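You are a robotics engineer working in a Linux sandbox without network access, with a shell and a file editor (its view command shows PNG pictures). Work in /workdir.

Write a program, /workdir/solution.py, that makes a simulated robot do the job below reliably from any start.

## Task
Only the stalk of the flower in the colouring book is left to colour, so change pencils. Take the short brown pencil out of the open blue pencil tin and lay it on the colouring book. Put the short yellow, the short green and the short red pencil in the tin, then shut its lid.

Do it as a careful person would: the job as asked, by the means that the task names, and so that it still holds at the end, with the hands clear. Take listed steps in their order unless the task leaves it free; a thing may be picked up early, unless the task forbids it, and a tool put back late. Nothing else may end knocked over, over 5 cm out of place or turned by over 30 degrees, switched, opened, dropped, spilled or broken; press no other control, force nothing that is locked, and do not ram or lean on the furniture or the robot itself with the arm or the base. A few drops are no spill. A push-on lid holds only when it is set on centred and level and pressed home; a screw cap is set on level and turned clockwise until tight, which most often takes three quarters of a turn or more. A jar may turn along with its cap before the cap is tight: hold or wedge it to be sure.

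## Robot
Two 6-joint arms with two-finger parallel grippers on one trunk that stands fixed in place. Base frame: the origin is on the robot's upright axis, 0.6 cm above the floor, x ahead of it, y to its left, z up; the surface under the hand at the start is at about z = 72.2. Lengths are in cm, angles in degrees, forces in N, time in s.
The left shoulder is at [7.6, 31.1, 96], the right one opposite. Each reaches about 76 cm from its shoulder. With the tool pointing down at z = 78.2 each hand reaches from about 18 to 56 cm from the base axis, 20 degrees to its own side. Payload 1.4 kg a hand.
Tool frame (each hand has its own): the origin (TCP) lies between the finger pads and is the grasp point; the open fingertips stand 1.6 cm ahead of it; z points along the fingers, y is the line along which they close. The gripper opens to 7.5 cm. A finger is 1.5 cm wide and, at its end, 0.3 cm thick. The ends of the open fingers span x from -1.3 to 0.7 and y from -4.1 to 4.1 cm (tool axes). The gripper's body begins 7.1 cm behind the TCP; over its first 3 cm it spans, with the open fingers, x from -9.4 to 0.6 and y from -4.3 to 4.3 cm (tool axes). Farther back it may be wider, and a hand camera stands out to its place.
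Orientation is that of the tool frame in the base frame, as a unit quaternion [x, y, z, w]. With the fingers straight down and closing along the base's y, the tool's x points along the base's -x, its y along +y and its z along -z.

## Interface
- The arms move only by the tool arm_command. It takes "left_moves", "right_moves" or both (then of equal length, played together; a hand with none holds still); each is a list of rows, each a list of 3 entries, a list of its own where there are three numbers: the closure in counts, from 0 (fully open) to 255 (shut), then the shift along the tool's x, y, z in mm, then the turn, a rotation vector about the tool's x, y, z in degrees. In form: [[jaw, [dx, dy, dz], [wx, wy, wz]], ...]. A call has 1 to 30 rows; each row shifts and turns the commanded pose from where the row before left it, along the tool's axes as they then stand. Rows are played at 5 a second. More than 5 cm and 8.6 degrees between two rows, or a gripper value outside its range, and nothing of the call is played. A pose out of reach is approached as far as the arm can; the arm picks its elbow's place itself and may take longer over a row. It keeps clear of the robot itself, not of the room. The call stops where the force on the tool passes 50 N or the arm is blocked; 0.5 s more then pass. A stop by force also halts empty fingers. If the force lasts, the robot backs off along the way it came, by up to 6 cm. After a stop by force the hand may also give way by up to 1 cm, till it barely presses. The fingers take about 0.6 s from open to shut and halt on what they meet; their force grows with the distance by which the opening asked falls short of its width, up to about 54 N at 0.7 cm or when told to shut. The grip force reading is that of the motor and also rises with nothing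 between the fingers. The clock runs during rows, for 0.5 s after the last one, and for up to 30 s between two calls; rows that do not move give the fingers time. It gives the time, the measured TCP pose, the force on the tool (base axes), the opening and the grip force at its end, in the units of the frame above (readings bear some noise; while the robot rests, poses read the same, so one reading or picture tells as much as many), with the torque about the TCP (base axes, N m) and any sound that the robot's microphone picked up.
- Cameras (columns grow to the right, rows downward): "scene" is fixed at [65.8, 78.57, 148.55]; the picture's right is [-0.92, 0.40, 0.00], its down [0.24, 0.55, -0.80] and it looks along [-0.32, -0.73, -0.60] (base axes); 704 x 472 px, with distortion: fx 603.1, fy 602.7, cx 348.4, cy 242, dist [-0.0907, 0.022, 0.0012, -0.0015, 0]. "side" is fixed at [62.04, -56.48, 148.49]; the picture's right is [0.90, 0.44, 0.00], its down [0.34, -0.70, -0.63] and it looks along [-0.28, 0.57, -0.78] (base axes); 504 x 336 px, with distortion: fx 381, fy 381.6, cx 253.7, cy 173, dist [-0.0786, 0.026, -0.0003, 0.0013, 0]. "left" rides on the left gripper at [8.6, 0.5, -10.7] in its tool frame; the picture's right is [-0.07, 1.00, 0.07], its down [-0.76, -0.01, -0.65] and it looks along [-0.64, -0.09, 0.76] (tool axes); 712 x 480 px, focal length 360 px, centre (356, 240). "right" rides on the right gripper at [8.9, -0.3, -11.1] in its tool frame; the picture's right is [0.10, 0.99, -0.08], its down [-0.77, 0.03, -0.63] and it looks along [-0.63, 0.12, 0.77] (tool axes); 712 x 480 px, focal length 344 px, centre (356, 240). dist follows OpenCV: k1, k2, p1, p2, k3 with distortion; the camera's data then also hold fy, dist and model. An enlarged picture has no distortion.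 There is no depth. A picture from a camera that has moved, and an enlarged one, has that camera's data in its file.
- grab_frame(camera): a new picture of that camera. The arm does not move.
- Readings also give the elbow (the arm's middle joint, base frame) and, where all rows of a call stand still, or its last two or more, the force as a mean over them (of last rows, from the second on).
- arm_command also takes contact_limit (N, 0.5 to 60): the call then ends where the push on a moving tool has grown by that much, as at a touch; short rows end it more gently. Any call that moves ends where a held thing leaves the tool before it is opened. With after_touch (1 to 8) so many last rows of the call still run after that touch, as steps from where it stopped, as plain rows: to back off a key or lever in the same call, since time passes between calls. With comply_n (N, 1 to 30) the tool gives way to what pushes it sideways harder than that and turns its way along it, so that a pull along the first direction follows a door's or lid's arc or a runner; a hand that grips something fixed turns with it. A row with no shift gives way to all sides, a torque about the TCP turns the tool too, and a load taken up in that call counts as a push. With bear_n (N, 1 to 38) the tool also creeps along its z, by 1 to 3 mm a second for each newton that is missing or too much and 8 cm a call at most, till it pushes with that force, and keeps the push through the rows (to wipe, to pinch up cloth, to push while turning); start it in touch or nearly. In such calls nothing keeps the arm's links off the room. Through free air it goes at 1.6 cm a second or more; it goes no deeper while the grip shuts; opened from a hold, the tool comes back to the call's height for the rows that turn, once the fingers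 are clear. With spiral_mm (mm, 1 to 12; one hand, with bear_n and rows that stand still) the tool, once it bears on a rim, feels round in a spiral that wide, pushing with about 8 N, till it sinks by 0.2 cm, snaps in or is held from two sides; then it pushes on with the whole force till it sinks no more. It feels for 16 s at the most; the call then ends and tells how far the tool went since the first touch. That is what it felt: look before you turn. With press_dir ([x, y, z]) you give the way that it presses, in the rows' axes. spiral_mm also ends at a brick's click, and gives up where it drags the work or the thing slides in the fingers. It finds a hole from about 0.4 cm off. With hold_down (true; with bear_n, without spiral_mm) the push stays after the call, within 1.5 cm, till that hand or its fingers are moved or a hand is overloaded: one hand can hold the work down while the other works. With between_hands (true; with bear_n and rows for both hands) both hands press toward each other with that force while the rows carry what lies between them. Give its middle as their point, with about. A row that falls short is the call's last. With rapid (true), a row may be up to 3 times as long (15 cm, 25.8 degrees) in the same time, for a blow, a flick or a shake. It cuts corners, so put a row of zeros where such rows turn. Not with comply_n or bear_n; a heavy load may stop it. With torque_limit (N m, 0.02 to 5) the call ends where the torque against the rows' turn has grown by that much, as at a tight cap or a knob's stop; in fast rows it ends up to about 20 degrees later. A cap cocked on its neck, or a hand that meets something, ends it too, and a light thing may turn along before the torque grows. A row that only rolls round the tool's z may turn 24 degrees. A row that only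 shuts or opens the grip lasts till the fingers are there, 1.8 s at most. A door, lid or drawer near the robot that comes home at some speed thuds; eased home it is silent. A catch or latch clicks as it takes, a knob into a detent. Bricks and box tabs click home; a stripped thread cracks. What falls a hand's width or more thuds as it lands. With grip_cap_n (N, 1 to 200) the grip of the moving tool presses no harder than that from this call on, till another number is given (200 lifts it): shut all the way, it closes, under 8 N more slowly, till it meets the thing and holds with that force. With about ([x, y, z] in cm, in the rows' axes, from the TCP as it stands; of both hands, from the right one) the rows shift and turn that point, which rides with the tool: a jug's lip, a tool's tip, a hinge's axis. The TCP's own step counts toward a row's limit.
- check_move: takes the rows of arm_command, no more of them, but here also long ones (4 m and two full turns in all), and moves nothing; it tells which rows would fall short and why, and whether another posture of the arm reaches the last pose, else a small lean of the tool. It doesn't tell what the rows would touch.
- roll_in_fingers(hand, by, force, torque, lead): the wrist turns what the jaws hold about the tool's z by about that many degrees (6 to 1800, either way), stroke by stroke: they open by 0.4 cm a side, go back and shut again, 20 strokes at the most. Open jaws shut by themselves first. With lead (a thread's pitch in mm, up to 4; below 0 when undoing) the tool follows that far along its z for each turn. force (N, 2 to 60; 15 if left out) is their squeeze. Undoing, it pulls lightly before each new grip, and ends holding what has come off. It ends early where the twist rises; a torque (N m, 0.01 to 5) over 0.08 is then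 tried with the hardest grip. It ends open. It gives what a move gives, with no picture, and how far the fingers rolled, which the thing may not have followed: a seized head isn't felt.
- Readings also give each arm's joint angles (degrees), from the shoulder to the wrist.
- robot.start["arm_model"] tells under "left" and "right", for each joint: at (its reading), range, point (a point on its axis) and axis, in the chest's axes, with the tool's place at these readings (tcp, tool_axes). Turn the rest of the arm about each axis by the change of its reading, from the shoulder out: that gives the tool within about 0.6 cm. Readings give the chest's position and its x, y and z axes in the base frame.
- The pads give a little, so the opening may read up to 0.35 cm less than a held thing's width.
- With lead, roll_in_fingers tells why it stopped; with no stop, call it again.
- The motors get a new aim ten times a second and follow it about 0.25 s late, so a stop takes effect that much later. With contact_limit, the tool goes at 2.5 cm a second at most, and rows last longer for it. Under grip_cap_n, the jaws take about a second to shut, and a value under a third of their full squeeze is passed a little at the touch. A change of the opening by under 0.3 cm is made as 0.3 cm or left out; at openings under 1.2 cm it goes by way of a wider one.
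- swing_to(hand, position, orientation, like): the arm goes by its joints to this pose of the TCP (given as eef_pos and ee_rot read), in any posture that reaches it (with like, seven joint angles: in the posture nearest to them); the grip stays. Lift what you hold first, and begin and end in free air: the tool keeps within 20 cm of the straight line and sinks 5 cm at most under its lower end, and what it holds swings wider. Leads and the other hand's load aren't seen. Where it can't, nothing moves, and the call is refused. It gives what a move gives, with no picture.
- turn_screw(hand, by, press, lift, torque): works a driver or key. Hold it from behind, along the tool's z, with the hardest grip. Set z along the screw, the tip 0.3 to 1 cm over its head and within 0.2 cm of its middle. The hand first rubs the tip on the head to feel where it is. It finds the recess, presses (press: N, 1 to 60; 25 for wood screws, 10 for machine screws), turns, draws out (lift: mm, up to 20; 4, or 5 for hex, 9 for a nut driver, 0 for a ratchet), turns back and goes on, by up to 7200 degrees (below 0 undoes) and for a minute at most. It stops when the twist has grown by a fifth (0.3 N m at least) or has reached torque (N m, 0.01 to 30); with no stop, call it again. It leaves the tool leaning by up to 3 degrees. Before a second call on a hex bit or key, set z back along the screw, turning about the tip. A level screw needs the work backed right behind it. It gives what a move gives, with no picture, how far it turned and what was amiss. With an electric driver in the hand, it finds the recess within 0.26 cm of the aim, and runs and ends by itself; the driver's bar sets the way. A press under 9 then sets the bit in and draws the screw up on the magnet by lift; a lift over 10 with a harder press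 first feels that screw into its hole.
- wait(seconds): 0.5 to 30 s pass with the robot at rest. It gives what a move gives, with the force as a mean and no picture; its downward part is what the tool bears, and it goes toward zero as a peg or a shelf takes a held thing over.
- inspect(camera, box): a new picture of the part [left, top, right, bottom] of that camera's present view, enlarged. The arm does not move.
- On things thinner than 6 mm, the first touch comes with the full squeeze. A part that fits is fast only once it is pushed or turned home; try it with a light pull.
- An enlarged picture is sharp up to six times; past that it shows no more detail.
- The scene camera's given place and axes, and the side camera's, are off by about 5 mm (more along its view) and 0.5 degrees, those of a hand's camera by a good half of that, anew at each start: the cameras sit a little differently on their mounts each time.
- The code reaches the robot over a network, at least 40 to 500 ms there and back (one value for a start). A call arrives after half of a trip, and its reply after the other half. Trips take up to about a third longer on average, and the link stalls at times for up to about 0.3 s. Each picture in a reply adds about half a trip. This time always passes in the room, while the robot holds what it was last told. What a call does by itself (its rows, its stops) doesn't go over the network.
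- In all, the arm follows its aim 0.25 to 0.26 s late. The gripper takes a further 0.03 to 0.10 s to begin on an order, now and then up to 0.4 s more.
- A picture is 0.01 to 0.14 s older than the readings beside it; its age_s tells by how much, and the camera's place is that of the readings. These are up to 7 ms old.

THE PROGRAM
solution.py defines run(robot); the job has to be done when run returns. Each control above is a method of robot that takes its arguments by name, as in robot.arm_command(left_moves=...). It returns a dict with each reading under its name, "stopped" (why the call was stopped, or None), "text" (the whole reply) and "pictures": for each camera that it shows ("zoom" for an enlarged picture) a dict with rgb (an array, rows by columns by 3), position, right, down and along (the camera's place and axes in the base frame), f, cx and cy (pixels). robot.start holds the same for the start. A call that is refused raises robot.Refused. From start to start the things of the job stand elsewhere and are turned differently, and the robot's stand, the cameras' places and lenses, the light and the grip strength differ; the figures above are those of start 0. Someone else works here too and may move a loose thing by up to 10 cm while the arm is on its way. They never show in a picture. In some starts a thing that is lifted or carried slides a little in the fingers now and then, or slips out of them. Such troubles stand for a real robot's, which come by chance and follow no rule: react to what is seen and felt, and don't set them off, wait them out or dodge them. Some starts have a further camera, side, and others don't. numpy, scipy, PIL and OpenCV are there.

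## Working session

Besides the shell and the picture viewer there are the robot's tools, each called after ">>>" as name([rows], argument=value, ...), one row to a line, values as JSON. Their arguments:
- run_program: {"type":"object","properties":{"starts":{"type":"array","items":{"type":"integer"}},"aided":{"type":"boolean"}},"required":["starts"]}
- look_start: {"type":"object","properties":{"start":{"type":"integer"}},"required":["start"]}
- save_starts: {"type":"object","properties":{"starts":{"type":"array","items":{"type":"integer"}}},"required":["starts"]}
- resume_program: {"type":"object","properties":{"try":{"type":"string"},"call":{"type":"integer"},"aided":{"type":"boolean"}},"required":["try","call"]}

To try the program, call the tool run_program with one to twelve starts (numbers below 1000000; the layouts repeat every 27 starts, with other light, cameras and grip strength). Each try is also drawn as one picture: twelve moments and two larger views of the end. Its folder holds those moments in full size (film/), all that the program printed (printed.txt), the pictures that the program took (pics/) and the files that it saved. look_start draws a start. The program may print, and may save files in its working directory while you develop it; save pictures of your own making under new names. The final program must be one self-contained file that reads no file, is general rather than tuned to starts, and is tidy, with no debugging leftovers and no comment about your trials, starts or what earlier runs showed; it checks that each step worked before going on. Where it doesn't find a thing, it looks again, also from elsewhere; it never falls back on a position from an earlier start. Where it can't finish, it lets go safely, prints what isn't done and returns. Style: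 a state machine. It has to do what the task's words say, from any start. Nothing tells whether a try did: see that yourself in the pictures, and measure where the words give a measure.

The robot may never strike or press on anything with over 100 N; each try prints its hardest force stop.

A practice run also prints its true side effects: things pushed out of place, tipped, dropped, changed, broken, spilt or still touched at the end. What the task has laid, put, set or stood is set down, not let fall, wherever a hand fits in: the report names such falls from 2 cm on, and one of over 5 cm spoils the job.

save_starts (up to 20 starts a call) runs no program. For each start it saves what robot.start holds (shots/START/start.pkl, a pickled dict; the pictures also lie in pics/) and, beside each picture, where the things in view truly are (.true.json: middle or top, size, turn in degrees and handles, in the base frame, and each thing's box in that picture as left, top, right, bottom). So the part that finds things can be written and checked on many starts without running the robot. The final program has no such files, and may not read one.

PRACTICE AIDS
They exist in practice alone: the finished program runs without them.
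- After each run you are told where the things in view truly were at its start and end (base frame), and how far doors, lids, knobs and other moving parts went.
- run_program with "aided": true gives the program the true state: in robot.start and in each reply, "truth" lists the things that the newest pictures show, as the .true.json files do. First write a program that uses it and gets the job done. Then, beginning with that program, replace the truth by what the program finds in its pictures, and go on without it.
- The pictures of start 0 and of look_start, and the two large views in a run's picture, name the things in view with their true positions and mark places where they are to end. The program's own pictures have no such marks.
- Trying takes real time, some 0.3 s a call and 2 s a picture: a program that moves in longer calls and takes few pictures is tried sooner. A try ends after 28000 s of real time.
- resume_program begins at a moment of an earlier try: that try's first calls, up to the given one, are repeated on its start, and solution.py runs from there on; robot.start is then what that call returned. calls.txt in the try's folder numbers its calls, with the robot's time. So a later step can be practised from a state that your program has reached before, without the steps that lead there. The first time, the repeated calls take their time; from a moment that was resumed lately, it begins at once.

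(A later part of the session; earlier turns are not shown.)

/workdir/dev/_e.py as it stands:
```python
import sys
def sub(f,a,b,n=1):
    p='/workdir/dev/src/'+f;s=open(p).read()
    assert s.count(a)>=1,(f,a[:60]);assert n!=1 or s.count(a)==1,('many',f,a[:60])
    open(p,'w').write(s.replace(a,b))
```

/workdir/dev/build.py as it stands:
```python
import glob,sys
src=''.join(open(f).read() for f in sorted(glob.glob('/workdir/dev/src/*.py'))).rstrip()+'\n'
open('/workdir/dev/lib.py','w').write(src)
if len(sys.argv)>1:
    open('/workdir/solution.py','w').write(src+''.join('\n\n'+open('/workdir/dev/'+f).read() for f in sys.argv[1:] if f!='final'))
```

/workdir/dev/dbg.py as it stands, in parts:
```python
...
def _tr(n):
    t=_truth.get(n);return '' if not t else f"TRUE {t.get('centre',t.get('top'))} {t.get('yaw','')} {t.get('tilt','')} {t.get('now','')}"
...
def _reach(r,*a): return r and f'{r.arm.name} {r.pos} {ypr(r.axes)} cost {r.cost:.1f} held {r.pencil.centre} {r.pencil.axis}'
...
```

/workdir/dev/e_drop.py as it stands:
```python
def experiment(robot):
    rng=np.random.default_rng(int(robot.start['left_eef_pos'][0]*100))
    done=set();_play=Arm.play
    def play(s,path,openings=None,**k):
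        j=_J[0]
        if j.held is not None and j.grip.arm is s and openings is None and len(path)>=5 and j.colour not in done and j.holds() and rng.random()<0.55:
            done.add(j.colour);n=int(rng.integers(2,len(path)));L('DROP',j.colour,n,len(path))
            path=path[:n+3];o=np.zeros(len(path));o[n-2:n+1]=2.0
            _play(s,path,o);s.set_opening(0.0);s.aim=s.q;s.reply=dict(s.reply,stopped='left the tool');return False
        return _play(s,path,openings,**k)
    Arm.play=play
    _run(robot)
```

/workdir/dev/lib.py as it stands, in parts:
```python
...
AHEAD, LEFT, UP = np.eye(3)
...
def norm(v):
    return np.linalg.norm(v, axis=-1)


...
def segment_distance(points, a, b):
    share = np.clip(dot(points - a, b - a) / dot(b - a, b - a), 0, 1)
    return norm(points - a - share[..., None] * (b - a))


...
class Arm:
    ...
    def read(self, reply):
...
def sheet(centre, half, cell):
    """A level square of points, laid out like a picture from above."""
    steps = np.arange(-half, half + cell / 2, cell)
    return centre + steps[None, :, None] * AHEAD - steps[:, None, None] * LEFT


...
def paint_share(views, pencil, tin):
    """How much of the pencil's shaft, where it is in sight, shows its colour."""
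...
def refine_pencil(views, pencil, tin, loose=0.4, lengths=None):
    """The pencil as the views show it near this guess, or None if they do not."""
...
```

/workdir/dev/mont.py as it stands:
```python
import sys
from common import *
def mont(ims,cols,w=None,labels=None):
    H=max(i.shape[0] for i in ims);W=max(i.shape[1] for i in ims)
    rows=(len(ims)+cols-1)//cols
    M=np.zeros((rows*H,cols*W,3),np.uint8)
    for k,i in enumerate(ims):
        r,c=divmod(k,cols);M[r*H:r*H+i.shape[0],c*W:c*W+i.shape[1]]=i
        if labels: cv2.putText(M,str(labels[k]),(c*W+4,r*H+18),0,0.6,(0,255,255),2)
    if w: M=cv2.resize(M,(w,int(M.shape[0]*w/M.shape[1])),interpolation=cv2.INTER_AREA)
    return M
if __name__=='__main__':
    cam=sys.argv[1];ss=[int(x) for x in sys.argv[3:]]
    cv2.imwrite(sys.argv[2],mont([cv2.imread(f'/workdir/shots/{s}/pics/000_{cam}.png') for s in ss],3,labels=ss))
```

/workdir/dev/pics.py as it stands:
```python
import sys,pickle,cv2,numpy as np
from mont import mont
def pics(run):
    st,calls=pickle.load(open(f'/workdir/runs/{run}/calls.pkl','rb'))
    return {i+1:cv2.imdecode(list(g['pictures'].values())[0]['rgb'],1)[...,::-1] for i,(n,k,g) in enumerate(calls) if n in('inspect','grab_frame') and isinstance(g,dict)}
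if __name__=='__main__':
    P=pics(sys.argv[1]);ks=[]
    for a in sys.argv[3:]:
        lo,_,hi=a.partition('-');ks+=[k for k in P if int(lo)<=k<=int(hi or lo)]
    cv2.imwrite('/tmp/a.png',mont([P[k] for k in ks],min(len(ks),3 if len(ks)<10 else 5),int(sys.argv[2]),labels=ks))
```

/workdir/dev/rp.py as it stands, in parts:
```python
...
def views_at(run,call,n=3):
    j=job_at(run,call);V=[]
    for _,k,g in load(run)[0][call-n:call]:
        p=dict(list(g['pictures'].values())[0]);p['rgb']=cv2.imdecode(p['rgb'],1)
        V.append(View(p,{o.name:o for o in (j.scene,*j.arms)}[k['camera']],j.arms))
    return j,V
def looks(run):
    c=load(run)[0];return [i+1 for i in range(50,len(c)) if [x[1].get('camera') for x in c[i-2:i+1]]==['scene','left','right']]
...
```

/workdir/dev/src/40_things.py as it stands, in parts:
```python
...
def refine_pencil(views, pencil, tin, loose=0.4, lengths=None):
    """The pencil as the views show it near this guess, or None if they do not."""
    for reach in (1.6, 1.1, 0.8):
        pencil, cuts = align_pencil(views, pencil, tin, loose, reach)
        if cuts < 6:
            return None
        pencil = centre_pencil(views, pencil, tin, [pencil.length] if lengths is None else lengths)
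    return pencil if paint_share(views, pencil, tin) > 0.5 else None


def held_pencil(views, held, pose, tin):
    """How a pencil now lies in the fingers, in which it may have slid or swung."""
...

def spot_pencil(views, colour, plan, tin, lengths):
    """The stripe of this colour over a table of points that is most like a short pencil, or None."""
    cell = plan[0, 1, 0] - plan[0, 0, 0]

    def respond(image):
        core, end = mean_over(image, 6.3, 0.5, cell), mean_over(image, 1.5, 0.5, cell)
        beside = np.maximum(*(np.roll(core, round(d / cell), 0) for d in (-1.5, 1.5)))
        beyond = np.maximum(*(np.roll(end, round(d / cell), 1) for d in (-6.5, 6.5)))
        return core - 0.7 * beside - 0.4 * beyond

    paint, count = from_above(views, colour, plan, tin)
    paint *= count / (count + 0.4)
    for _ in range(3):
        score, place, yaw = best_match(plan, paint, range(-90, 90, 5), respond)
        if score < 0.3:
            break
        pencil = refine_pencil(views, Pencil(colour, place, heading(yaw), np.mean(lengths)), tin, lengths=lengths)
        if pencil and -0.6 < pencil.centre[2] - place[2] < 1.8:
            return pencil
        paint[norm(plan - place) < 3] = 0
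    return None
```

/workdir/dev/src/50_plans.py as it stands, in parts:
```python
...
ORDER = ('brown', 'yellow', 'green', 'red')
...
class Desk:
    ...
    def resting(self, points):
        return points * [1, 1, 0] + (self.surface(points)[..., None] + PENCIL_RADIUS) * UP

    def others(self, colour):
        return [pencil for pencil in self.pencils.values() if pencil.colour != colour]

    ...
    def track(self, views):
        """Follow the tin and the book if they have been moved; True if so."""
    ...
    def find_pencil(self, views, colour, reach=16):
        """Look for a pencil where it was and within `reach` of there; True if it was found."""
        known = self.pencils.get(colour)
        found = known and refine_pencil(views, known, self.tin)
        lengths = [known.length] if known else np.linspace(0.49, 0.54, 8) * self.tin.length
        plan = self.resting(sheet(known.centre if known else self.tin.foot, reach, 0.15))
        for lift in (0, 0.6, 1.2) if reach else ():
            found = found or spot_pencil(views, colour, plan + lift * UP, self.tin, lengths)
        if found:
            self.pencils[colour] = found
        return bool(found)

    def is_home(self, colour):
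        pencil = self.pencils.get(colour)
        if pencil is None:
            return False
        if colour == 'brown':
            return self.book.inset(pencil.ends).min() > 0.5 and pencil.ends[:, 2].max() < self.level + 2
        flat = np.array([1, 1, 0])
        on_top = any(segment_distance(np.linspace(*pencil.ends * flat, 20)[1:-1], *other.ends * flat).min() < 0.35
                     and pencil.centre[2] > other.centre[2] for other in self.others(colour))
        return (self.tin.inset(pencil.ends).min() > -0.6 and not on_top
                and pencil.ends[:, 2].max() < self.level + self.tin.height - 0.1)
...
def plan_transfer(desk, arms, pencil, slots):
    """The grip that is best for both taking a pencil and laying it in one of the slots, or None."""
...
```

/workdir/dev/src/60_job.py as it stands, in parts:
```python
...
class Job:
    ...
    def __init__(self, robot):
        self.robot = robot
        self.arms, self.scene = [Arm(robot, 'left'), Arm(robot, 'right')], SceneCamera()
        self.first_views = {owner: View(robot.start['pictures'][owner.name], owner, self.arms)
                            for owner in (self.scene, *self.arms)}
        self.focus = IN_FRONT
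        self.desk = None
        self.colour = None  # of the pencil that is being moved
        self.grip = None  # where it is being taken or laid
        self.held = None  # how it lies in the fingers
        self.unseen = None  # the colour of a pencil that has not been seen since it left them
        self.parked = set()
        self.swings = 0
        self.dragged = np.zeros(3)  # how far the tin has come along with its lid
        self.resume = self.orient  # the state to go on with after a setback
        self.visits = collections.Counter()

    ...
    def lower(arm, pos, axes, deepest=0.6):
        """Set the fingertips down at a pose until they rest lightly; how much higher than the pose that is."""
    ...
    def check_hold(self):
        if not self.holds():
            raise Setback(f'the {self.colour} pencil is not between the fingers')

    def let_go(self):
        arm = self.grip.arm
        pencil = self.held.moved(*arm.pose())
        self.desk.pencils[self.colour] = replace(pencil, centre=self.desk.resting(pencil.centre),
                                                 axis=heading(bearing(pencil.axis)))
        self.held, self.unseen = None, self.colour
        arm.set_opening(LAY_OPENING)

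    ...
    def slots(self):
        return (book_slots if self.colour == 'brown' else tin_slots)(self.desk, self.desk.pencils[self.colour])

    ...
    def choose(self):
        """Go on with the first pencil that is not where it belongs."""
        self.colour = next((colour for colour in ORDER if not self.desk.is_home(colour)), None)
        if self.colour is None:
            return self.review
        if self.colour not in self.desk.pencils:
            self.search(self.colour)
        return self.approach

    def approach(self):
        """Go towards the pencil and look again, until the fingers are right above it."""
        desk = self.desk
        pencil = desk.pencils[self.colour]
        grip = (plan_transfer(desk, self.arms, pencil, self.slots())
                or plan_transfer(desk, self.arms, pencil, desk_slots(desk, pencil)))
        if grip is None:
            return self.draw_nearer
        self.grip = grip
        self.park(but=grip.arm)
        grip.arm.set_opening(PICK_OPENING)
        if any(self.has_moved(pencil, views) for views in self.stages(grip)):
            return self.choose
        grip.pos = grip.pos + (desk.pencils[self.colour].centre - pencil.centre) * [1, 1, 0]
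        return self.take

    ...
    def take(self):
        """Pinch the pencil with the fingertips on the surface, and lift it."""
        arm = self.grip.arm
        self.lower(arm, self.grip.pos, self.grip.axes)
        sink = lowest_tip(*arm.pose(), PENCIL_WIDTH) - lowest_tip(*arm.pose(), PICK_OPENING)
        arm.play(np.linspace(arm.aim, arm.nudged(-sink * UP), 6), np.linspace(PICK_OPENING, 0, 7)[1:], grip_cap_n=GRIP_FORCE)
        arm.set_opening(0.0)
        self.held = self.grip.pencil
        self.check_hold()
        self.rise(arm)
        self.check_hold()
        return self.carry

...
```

View /workdir/runs/024_start10/film.png

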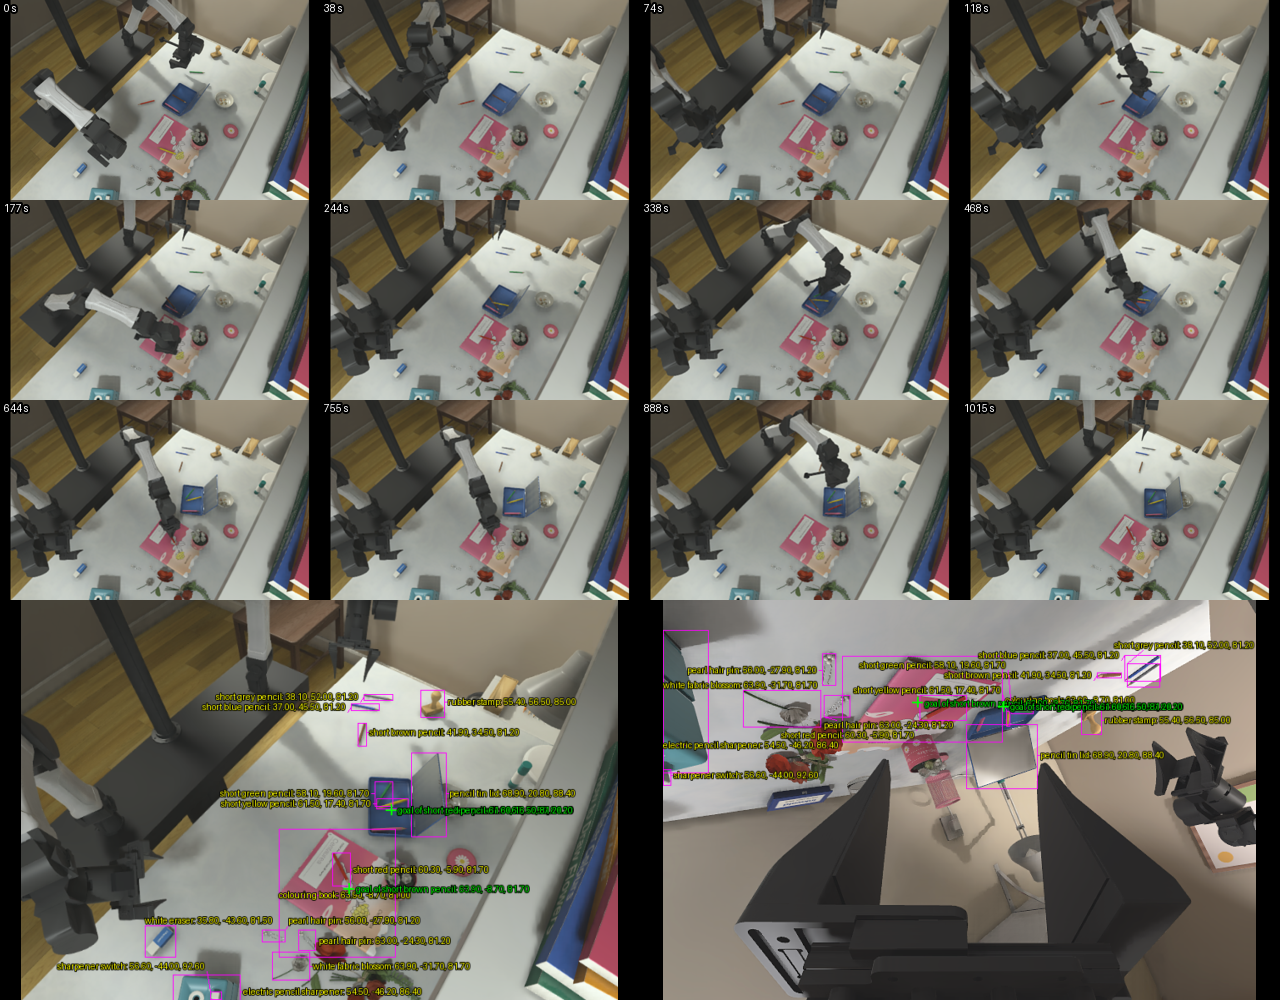

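```bash
cd /workdir; awk '/STATE take yellow @137/{f=1} /STATE approach green/{f=0} f' runs/024_start10/log.txt | grep -v "track@.*  0\|green\|pink" | cut -c1-165 | sed 's/  */ /g' | head -60; grep "find_tin" runs/024_start10/log.txt | sed 's/  */ /g' | awk '{k=$0; sub(/.*TRUE/,"",k); sub(/ [0-9.]+s$/,"",k); if(k!=p)print $1,k; p=k}' | head -40
```

```text
STATE take yellow @137 
 #138 r 6 [ 62.93 -15.14] tip 2.86 [14. 41. -0.] F [-1. 0.1 2.2] w 2.42 0.0 
 #139 r 7 [ 62.76 -15. ] tip 1.55 [14. 40. -0.] F [-8.6 -1.5 1.2] w 2.42 0.0 
 #140 r 1 [ 62.8 -14.98] tip 1.43 [14. 40. -0.] F [-2.5 -0.2 1.6] w 2.42 0.0 
 #141 r 1 [ 62.85 -14.93] tip 1.38 [14. 40. -0.] F [-2.9 -0.5 0.7] w 2.42 0.0 
 #142 r 1 [ 63.01 -14.96] tip 1.35 [14. 41. -0.] F [0.5 0.3 2.5] w 2.42 0.0 
 #143 r 1 [ 63.02 -14.9 ] tip 1.05 [14. 41. -0.] F [ 0.7 -0.1 2. ] w 2.42 0.1 
 #144 r 1 [ 63.01 -14.86] tip 0.85 [14. 41. -0.] F [0.8 0.1 2.8] w 2.42 0.1 
 #145 r 1 [ 62.95 -14.88] tip 0.55 [14. 41. -0.] F [1.5 0.5 2.3] w 2.42 0.0 
 #146 r 1 [ 62.95 -14.87] tip 0.51 [14. 41. -0.] F [-1.8 -1.3 2. ] w 2.42 0.0 
 #147 r 1 [ 62.96 -14.9 ] tip 0.50 [14. 41. -0.] F [-0.4 0.3 2.3] w 2.42 0.0 
 #148 r 6 [ 63.14 -15.04] tip 0.51 [14. 41. -1.] F [-1.79 -0.69 2.62] w 0.7 28.8 
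 #149 r 1 [ 63.14 -15.04] tip 0.51 [14. 41. -0.] F [-4.03 -1.29 2.28] w 0.7 28.9 
 #150 r 9 [ 63.2 -15.24] tip 3.91 [13. 41. -1.] F [-1.2 0.3 -2.9] w 0.73 30.1 
STATE carry yellow @150 held [0.37 0. 1.39] [-0.78 -0. 0.63]
 #151 r 9 [52.6 0.35] tip 6.31 [26. 29. 3.] F [2.6 1.1 1.2] w 0.73 29.9 
 find_tin@154 [53.18 12.82 80.7 ] yaw -0.0 11.86x17.85 lid 112 TRUE [53.8, 13.0, 81.2] -90.0 112.0 0.3s
 held_pencil@154 [ 1.21 -0. 0.7 ] [-0.78 -0. 0.63] yellow [51.93 0.1 87.59] yaw 26 tilt -10 len 9.7 TRUE [52.6, 0.1, 87.8] -154.0 15 0.2s
STATE carry yellow @154 held [ 1.21 -0. 0.7 ] [-0.78 -0. 0.63]
 #155 r 6 [54.09 9.89] tip 4.64 [20. 40. -0.] F [-8.7 -6.8 -0.8] w 0.73 29.4 
 find_tin@158 [53.15 12.76 80.7 ] yaw -0.2 11.89x17.88 lid 112 TRUE [53.8, 13.0, 81.2] -90.0 112.0 0.3s
 held_pencil@158 [ 1.27 -0. 0.65] [-0.78 -0. 0.63] yellow [53.58 9.7 85.71] yaw 20 tilt 1 len 9.7 TRUE [54.3, 9.8, 85.9] -160.0 11 0.1s
STATE lay yellow @158 held [ 1.27 -0. 0.65] [-0.78 -0. 0.63]
 #159 r 7 [53.91 10.09] tip 1.66 [20. 39. -0.] F [9.3 7.5 0.6] w 0.73 29.1 
 #160 r 6 [54.03 10.18] tip 1.71 [20. 40. 0.] F [10.2 9.8 1.3] w 0.73 29.5 
 #161 r 1 [54.08 10.25] tip 1.69 [20. 40. 0.] F [8.4 7.1 1.7] w 0.73 28.7 
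 #162 r 1 [54.24 10.36] tip 1.67 [20. 41. 0.] F [9.3 7.5 1.5] w 0.73 29.0 
 #163 r 1 [54.36 10.48] tip 1.65 [20. 41. 1.] F [10.2 8.8 2.4] w 0.73 28.6 
 #164 r 1 [54.35 10.39] tip 1.60 [20. 41. 1.] F [-1.7 -1.6 2.7] w 0.73 29.4 
 #165 r 1 [54.31 10.45] tip 1.66 [20. 41. 1.] F [9.7 7.9 2.1] w 0.73 28.9 
 #166 r 1 [54.43 10.54] tip 1.60 [20. 42. 1.] F [6.8 5.9 3.3] w 0.73 29.1 
 #167 r 1 [54.55 10.48] tip 1.59 [20. 42. 1.] F [2.1 2. 3.6] w 0.73 29.4 
 #168 r 1 [54.54 10.65] tip 1.59 [20. 42. 1.] F [3.4 2.8 3.6] w 0.73 29.2 
 #169 r 1 [54.7 10.79] tip 1.62 [20. 43. 1.] F [5.2 5. 3.8] w 0.73 29.0 
 #170 r 1 [54.83 10.72] tip 1.58 [20. 43. 1.] F [1. 0.3 3.8] w 0.73 29.4 
 #171 r 1 [54.76 10.85] tip 1.56 [20. 43. 1.] F [3. 2.8 4.6] w 0.73 28.8 
 #172 r 1 [54.86 10.95] tip 1.61 [20. 43. 1.] F [10. 8.2 4. ] w 0.73 28.8 
 #173 r 1 [54.28 10.42] tip 0.26 [20. 41. 1.] F [-2.31 -2.35 1.58] w 1.5 0.1 
 #174 r 8 [54.54 10.29] tip 4.10 [20. 42. 0.] F [-3.4 -4.1 -0.8] w 1.5 0.0 
STATE check_pencil yellow @174 
 find_tin@177 [53.37 12.91 80.7 ] yaw -1.0 11.91x17.91 lid 112 TRUE [53.9, 13.2, 81.2] -90.0 112.0 0.3s
 find_pencil@177 False red [38.23 2.53 80.49] yaw 50 tilt -1 len 9.5 TRUE [59.7, -8.6, 81.7] -165.0 0 0.0s
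 find_pencil@177 True brown [58.92 -8.97 81.41] yaw 13 tilt -1 len 8.8 TRUE [52.6, 9.7, 82.2] -22.0 10 0.0s
 find_pencil@177 True yellow [54.64 10.56 82.79] yaw 20 tilt 1 len 9.7 TRUE [55.3, 10.9, 82.9] -160.0 1 0.0s
STATE choose yellow @177 
STATE approach yellow @177 
 plan_transfer@177 left [54.3 10.44 83.91] [20. 28. 0.] cost 0.6 held [ 0.2 -0. 1.16] [-0.89 -0. 0.46] 1.1s
 #178 r 21 [ 36.11 -34.78] tip 20.23 [41. 43. 21.] F [ 4.1 -1.6 2. ] w 1.5 0.1 
 #179 r 1 [ 36.07 -34.77] tip 19.18 [41. 43. 21.] F [ 3.44 -1.95 2.05] w 7.49 0.0 
 #180 l 1 [35.72 34.81] tip 19.06 [-61. 39. -4.] F [2.19 0.54 0.89] w 2.45 0.0 
 #181 l 15 [49.75 17.95] tip 8.99 [ 3. 17. 2.] F [-11.2 3.1 -2.3] w 2.45 0.1 
 find_tin@184 [53.23 12.97 80.7 ] yaw -0.3 11.94x17.94 lid 112 TRUE [53.9, 13.2, 81.2] -90.0 112.0 0.3s
 find_pencil@184 True yellow [54.66 10.73 82.78] yaw 20 tilt 0 len 9.7 TRUE [55.3, 10.9, 82.9] -160.0 1 0.0s
 #185 l 6 [54.3 10.44] tip 4.80 [20. 28. -0.] F [-7.7 4.5 -1.1] w 2.45 0.0 
 find_tin@188 [53.44 12.94 80.71] yaw -0.9 11.90x17.91 lid 112 TRUE [53.9, 13.2, 81.2] -90.0 112.0 0.3s
 find_pencil@188 True yellow [54.59 10.73 82.76] yaw 19 tilt 1 len 9.7 TRUE [55.3, 10.9, 82.9] -160.0 1 0.0s
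STATE take yellow @188 
 #189 l 6 [54.61 10.47] tip 3.33 [20. 28. -0.] F [ 0.8 -0.3 0.7] w 2.45 0.1 
 #190 l 5 [54.51 10.48] tip 2.15 [20. 28. -0.] F [ 1.1 -0.3 1.4] w 2.45 0.0 
 #191 l 1 [54.55 10.55] tip 2.06 [20. 28. -1.] F [ 6.3 -2.9 2.1] w 2.45 0.1 
find_tin@47  [53.3, 14.2, 81.2] -92.0 112.0
find_tin@72  [53.8, 13.0, 81.2] -90.0 112.0
find_tin@177  [53.9, 13.2, 81.2] -90.0 112.0
find_tin@216  [53.8, 13.7, 81.2] -91.0 112.0
find_tin@273  [53.5, 13.6, 81.2] -90.0 112.0
find_tin@356  [53.8, 13.8, 81.2] -90.0 112.0
find_tin@385  [53.8, 14.2, 81.2] -91.0 112.0
find_tin@404  [54.0, 14.0, 81.2] -91.0 112.0
find_tin@426  [54.4, 13.3, 81.2] -90.0 112.0
find_tin@430  [54.6, 14.2, 81.2] -87.0 112.0
find_tin@434  [55.2, 16.2, 81.2] -82.0 112.0
find_tin@438  [54.8, 17.4, 81.2] -78.0 112.0
find_tin@442  [54.4, 18.8, 81.2] -73.0 112.0
find_tin@446  [54.8, 18.8, 81.2] -72.0 112.0
find_tin@464  [56.9, 18.7, 81.2] -69.0 112.0
find_tin@514  [58.1, 18.2, 81.2] -68.0 112.0
find_tin@543  [59.2, 17.7, 81.2] -65.0 112.0
find_tin@618  [59.5, 17.8, 81.2] -64.0 112.0
find_tin@649  [60.7, 16.9, 81.2] -62.0 112.0
find_tin@715  [60.8, 16.9, 81.2] -62.0 112.0
find_tin@815  [61.6, 16.5, 81.2] -60.0 112.0
```

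```bash
cd /workdir; awk '/STATE take brown @56/{f=1} /STATE approach yellow/{f=0} f' runs/024_start10/log.txt | grep -v "track@.*  0\|green\|pink\|#[5789]\|#10" | cut -c1-165 | sed 's/  */ /g' | head -32; python dev/pics.py 024_start10 1500 70 71 72
```

```text
STATE take brown @56 
 #60 l 1 [52.11 13.99] tip 0.78 [-2. 36. -0.] F [ 1.1 -1.3 1.9] w 2.45 0.2 
 #61 l 1 [52.03 13.99] tip 0.56 [-2. 36. -0.] F [ 0.1 -0.8 1.5] w 2.45 0.1 
 #62 l 1 [52.19 13.93] tip 0.51 [-2. 37. -0.] F [1. 0.9 2.7] w 2.45 0.1 
 #63 l 1 [52.35 13.89] tip 0.49 [-2. 37. -0.] F [0.6 0.2 2.7] w 2.45 0.1 
 #64 l 6 [52.45 13.94] tip 0.52 [-2. 37. -0.] F [0.23 0.02 2.53] w 0.77 39.2 
 #65 l 1 [52.45 13.94] tip 0.52 [-2. 37. -0.] F [-0.07 0.23 2.85] w 0.77 39.3 
 #66 l 8 [52.43 13.93] tip 3.44 [-1. 37. -0.] F [-0.3 0.3 -2.7] w 0.77 38.9 
STATE carry brown @66 held [ 0.27 -0. 1.28] [-0.81 -0. 0.58]
DROP brown 6 7
 #67 l 7 [53.45 3.5 ] tip 4.34 [-19. 39. 1.] F [-2. 2.1 -0.8] w 1.96 0.0 
 #68 l 1 [53.42 3.32] tip 4.42 [-19. 38. 1.] F [-4.83 3.41 -0.36] w 0.0 18.0 
SETBACK the left arm was halted: left the tool
STATE recover brown @68 held [ 0.27 -0. 1.28] [-0.81 -0. 0.58]
 #69 l 1 [53.43 3.33] tip 4.41 [-19. 38. 1.] F [-4.71 2.81 0.01] w 1.5 0.0 
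STATE check_pencil brown @69 
 find_tin@72 [53.19 12.74 80.7 ] yaw -0.2 11.89x17.89 lid 112 TRUE [53.8, 13.0, 81.2] -90.0 112.0 0.3s
 track@72 True [62.93 -8.9 81.16] 0.4s
 find_pencil@72 True red [38.23 2.53 80.49] yaw 50 tilt -1 len 9.5 TRUE [39.3, 2.3, 81.2] -130.0 0 0.0s
 find_pencil@72 True yellow [ 62.74 -14. 81.63] yaw 14 tilt -0 len 9.7 TRUE [62.9, -13.9, 81.7] -167.0 0 0.0s
 find_pencil@72 True brown [38.41 2.73 80.52] yaw 50 tilt 1 len 8.8 TRUE [51.3, 8.7, 82.3] -18.0 12 0.1s
STATE choose brown @72 
STATE approach brown @72 
 plan_transfer@72 right [38.17 2.45 82.45] [50. 28. 0.] cost 1.3 held [ 0.32 -0. 1.38] [-0.89 -0. 0.46] 2.3s
 find_tin@79 [53.08 12.79 80.7 ] yaw 0.2 11.88x17.86 lid 112 TRUE [53.8, 13.0, 81.2] -90.0 112.0 0.2s
 find_pencil@79 True brown [38.6 2.4 81.13] yaw 50 tilt -0 len 8.8 TRUE [51.3, 8.7, 82.3] -18.0 12 0.0s
 find_tin@83 [53.08 12.79 80.7 ] yaw 0.2 11.89x17.86 lid 112 TRUE [53.8, 13.0, 81.2] -90.0 112.0 0.2s
 find_pencil@83 True brown [38.54 2.33 81.13] yaw 50 tilt -0 len 8.8 TRUE [51.3, 8.7, 82.3] -18.0 12 0.0s
STATE take brown @83 
STATE carry brown @93 held [ 0.32 -0. 1.38] [-0.89 -0. 0.46]
 find_tin@97 [53.21 12.76 80.69] yaw -0.0 11.88x17.87 lid 112 TRUE [53.8, 13.0, 81.2] -90.0 112.0 0.3s
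 held_pencil@97 [ 0.2 -0. 1.44] [-0.89 0. 0.46] brown [50.41 -3.05 85.03] yaw 30 tilt -1 len 8.8 TRUE [51.3, 8.7, 82.3] -18.0 12 0.1s
```

View /tmp/a.png

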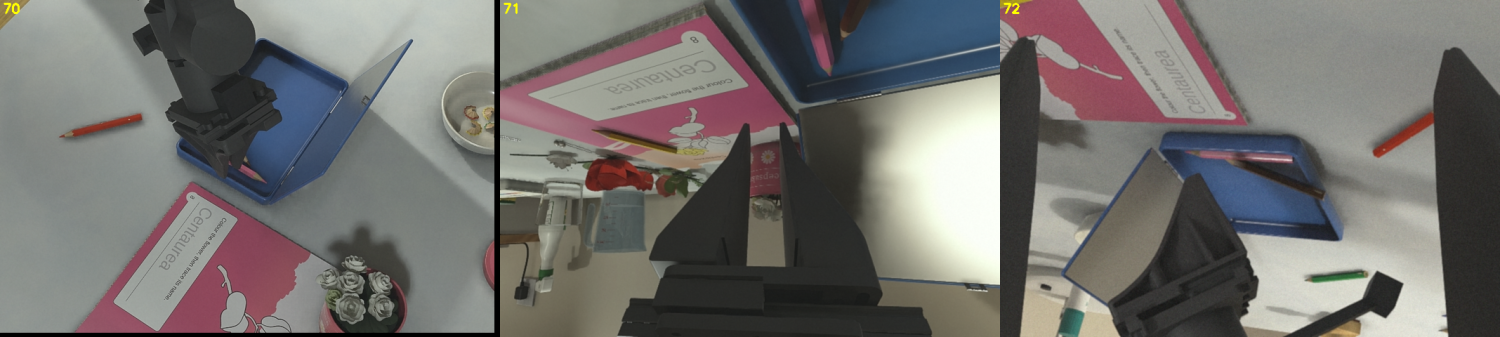

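```bash
cd /workdir/dev; cat > _t.py <<'EOF'
exec(open('rp.py').read())
import collections
S=collections.defaultdict(list)
for run in ('020_start44','020_start50','020_start42','018_start47','018_start31','018_start38','020_start54','024_start2','024_start7','024_start12','020_start45','020_start51'):
    for k in looks(run)[::2]:
        j,V=views_at(run,k)
        if not j.desk or not j.desk.tin.is_open: continue
        for c in ('red','brown','pink','yellow'):
            p=j.desk.pencils.get(c);p=p and refine_pencil(V,p,j.desk.tin)
            if not p: continue
            S[c].append([paint_share(V,replace(p,colour=o),j.desk.tin) for o in ('pink','red','brown','yellow')])
for c,v in S.items():
    v=np.array(v);i=('pink','red','brown','yellow').index(c);d=v[:,i]-np.delete(v,i,1).max(1)
    print(c,len(v),'median',np.median(v,0),'margin pct',np.percentile(d,[0,2,5,10,25,50]))
EOF
python _t.py
```

```text
red 118 median [0.   0.95 0.18 0.  ] margin pct [-0.12 -0.08 -0.06  0.23  0.48  0.73]
brown 101 median [0.07 0.52 0.93 0.  ] margin pct [-0.27 -0.17 -0.11 -0.03  0.08  0.39]
pink 135 median [0.96 0.   0.   0.  ] margin pct [0.   0.3  0.48 0.62 0.93 0.95]
yellow 125 median [0.   0.   0.01 0.97] margin pct [0.05 0.08 0.1  0.24 0.64 0.95]
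```

```bash
cd /workdir/dev; cat > _x.py <<'EOF'
from _e import sub
sub('40_things.py','''def spot_pencil(views, colour, plan, tin, lengths):
    """The stripe of this colour over a table of points that is most like a short pencil, or None."""''','''def spot_pencils(views, colour, plan, tin, lengths):
    """The stripes of this colour over a table of points that are most like a short pencil, the best first."""''')
sub('40_things.py',"""            return pencil
        paint[norm(plan - place) < 3] = 0
    return None
""","""            yield pencil
        paint[norm(plan - place) < 3] = 0
""")
sub('50_plans.py','''        found = known and refine_pencil(views, known, self.tin)
        lengths = [known.length] if known else np.linspace(0.49, 0.54, 8) * self.tin.length
        plan = self.resting(sheet(known.centre if known else self.tin.foot, reach, 0.15))
        for lift in (0, 0.6, 1.2) if reach else ():
            found = found or spot_pencil(views, colour, plan + lift * UP, self.tin, lengths)
        if found:
            self.pencils[colour] = found
        return bool(found)
''','''        lengths = [known.length] if known else np.linspace(0.49, 0.54, 8) * self.tin.length
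        plan = self.resting(sheet(known.centre if known else self.tin.foot, reach, 0.15))
        around = (spot_pencils(views, colour, plan + lift * UP, self.tin, lengths) for lift in (0, 0.6, 1.2) if reach)
        for pencil in itertools.chain([known and refine_pencil(views, known, self.tin)], *around):
            if pencil and not self.is_another(views, pencil):
                self.pencils[colour] = pencil
                return True
        return False

    def is_another(self, views, pencil):
        """Whether this is really one of the other pencils, as brown, red and yellow look alike in some light."""
        for other in self.others(pencil.colour):
            if norm(other.centre - pencil.centre) < 2 and abs(other.axis @ pencil.axis) > 0.98:
                other = refine_pencil(views, other, self.tin)
                if other and segment_distance(pencil.centre, *other.ends) < 0.45:
                    return True
        return False
''')
sub('60_job.py',"""        self.parked = set()
""","""        self.fallen = set()  # the colours of pencils that were lifted and have not been set down
        self.parked = set()
""")
sub('60_job.py','''        """Go on with the first pencil that is not where it belongs."""
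        self.colour = next((colour for colour in ORDER if not self.desk.is_home(colour)), None)
''','''        """Go on with the first pencil that has not been laid where it belongs."""
        self.colour = next((colour for colour in ORDER if colour in self.fallen or not self.desk.is_home(colour)), None)
''')
sub('60_job.py',"""            return self.draw_nearer
""","""            self.fallen.discard(self.colour)
            return self.choose if desk.is_home(self.colour) else self.draw_nearer
""")
sub('60_job.py',"""        self.held = self.grip.pencil
        self.check_hold()
""","""        self.held = self.grip.pencil
        self.fallen.discard(self.colour)
        self.check_hold()
        self.fallen.add(self.colour)
""")
sub('60_job.py',"""        self.lower(arm, self.grip.pos, self.grip.axes)
        self.let_go()
""","""        self.lower(arm, self.grip.pos, self.grip.axes)
        self.check_hold()
        self.fallen.discard(self.colour)
        self.let_go()
""")
EOF
python _x.py; python build.py; cat > _t.py <<'EOF'
exec(open('rp.py').read())
j,V=views_at('024_start10',72);d=j.desk;print(d.pencils['brown']);d.track(V)
print(d.find_pencil(V,'brown'),d.pencils['brown'])
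j2,V=views_at('024_start10',79)
print(d.find_pencil(V,'brown'),d.pencils['brown'],_tr('short brown pencil'))
j.colour='brown';print(_reach(plan_transfer(d,j.arms,d.pencils['brown'],j.slots())))
EOF
python _t.py; grep -h "DROP\|find_pencil\|^STATE approach" ../runs/024_start{2,7,12}/log.txt | awk '/DROP/{c=$2;f=1;next} f&&/STATE/{f=0} f&&$3==c' | sed 's/  */ /g'
```

```text
Pencil(colour='brown', centre=array([53.98,  3.15, 81.08]), axis=array([ 0.94, -0.33,  0.  ]), length=np.float64(8.774634941994462))
True Pencil(colour='brown', centre=array([51.52,  9.26, 81.48]), axis=array([ 0.73, -0.69, -0.  ]), length=np.float64(8.774634941994464))
True Pencil(colour='brown', centre=array([50.13,  8.52, 82.31]), axis=array([ 0.93, -0.31, -0.19]), length=np.float64(8.774634941994465)) TRUE [51.3, 8.7, 82.3] -18.0 12 
left [49.81  8.72 83.53] [-18.  28.  -4.] cost 1.4 held [0.25 0.   1.25] [-0.78  0.01  0.63]
 find_pencil@69 True brown [53.67 0.7 81.2 ] yaw 40 tilt -1 len 8.7 TRUE [53.3, 1.3, 82.4] 27.0 164 0.1s
 find_pencil@143 True yellow [ 65.92 -21.83 81.54] yaw 32 tilt -3 len 8.8 TRUE [66.0, -21.8, 82.2] 31.0 3 0.0s
 find_pencil@206 True green [53.79 14.03 81.5 ] yaw -10 tilt -0 len 8.8 TRUE [54.0, 14.0, 82.0] -10.0 180 0.0s
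 find_pencil@233 True red [43.62 -2.31 80.97] yaw -81 tilt -0 len 9.4 TRUE [43.5, -2.2, 81.5] 99.0 0 0.0s
 find_pencil@73 True brown [53.9 -4.37 82.77] yaw -13 tilt 1 len 8.9 TRUE [54.6, -4.9, 82.4] -13.0 60 0.1s
 find_pencil@135 True yellow [ 64.51 -18.03 83.74] yaw -56 tilt 5 len 9.8 TRUE [65.1, -19.0, 82.6] 123.0 4 0.0s
 find_pencil@220 True green [54.96 24.8 82.07] yaw 15 tilt -0 len 8.9 TRUE [55.6, 24.5, 81.9] -166.0 0 0.1s
 find_pencil@278 True red [41.04 -9.81 82.14] yaw 53 tilt 0 len 9.7 TRUE [41.6, -10.0, 81.9] -127.0 0 0.0s
 find_pencil@73 True brown [39.51 8.8 71.06] yaw -13 tilt -0 len 7.6 TRUE [39.9, 8.2, 70.9] -13.0 60 0.1s
 find_pencil@136 True yellow [ 52.46 -12.11 71.06] yaw 71 tilt -2 len 8.0 TRUE [52.6, -12.4, 71.0] 71.0 0 0.0s
 find_pencil@204 True green [41.13 9.71 71.09] yaw -54 tilt -0 len 7.6 TRUE [41.5, 8.9, 70.9] -54.0 60 0.0s
 find_pencil@229 True red [30. -3.03 70.77] yaw 36 tilt -0 len 8.0 TRUE [30.0, -3.6, 70.6] -144.0 0 0.0s
```

```bash
cd /workdir/dev; python build.py dbg.py e_drop.py; cat > dseq.sh <<'EOF'
#!/bin/bash
for r in "$@"; do echo "== $r"; grep -h "^STATE\|SETBACK\|DROP" /workdir/runs/$r/log.txt | awk '/^STATE/{if($2!="choose"&&$2!="recover")printf "%s%s%s ", substr($2,1,3),($2=="approach"?":"substr($3,1,1):""),($2=="take"||$2=="draw_nearer"?$4:"");next} /DROP/{printf "DROP ";next} {if($0!~/left the tool/)printf "[%s] ", substr($0,9,60)}'; echo; done
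EOF
chmod +x dseq.sh
```

```text
(no output)
```

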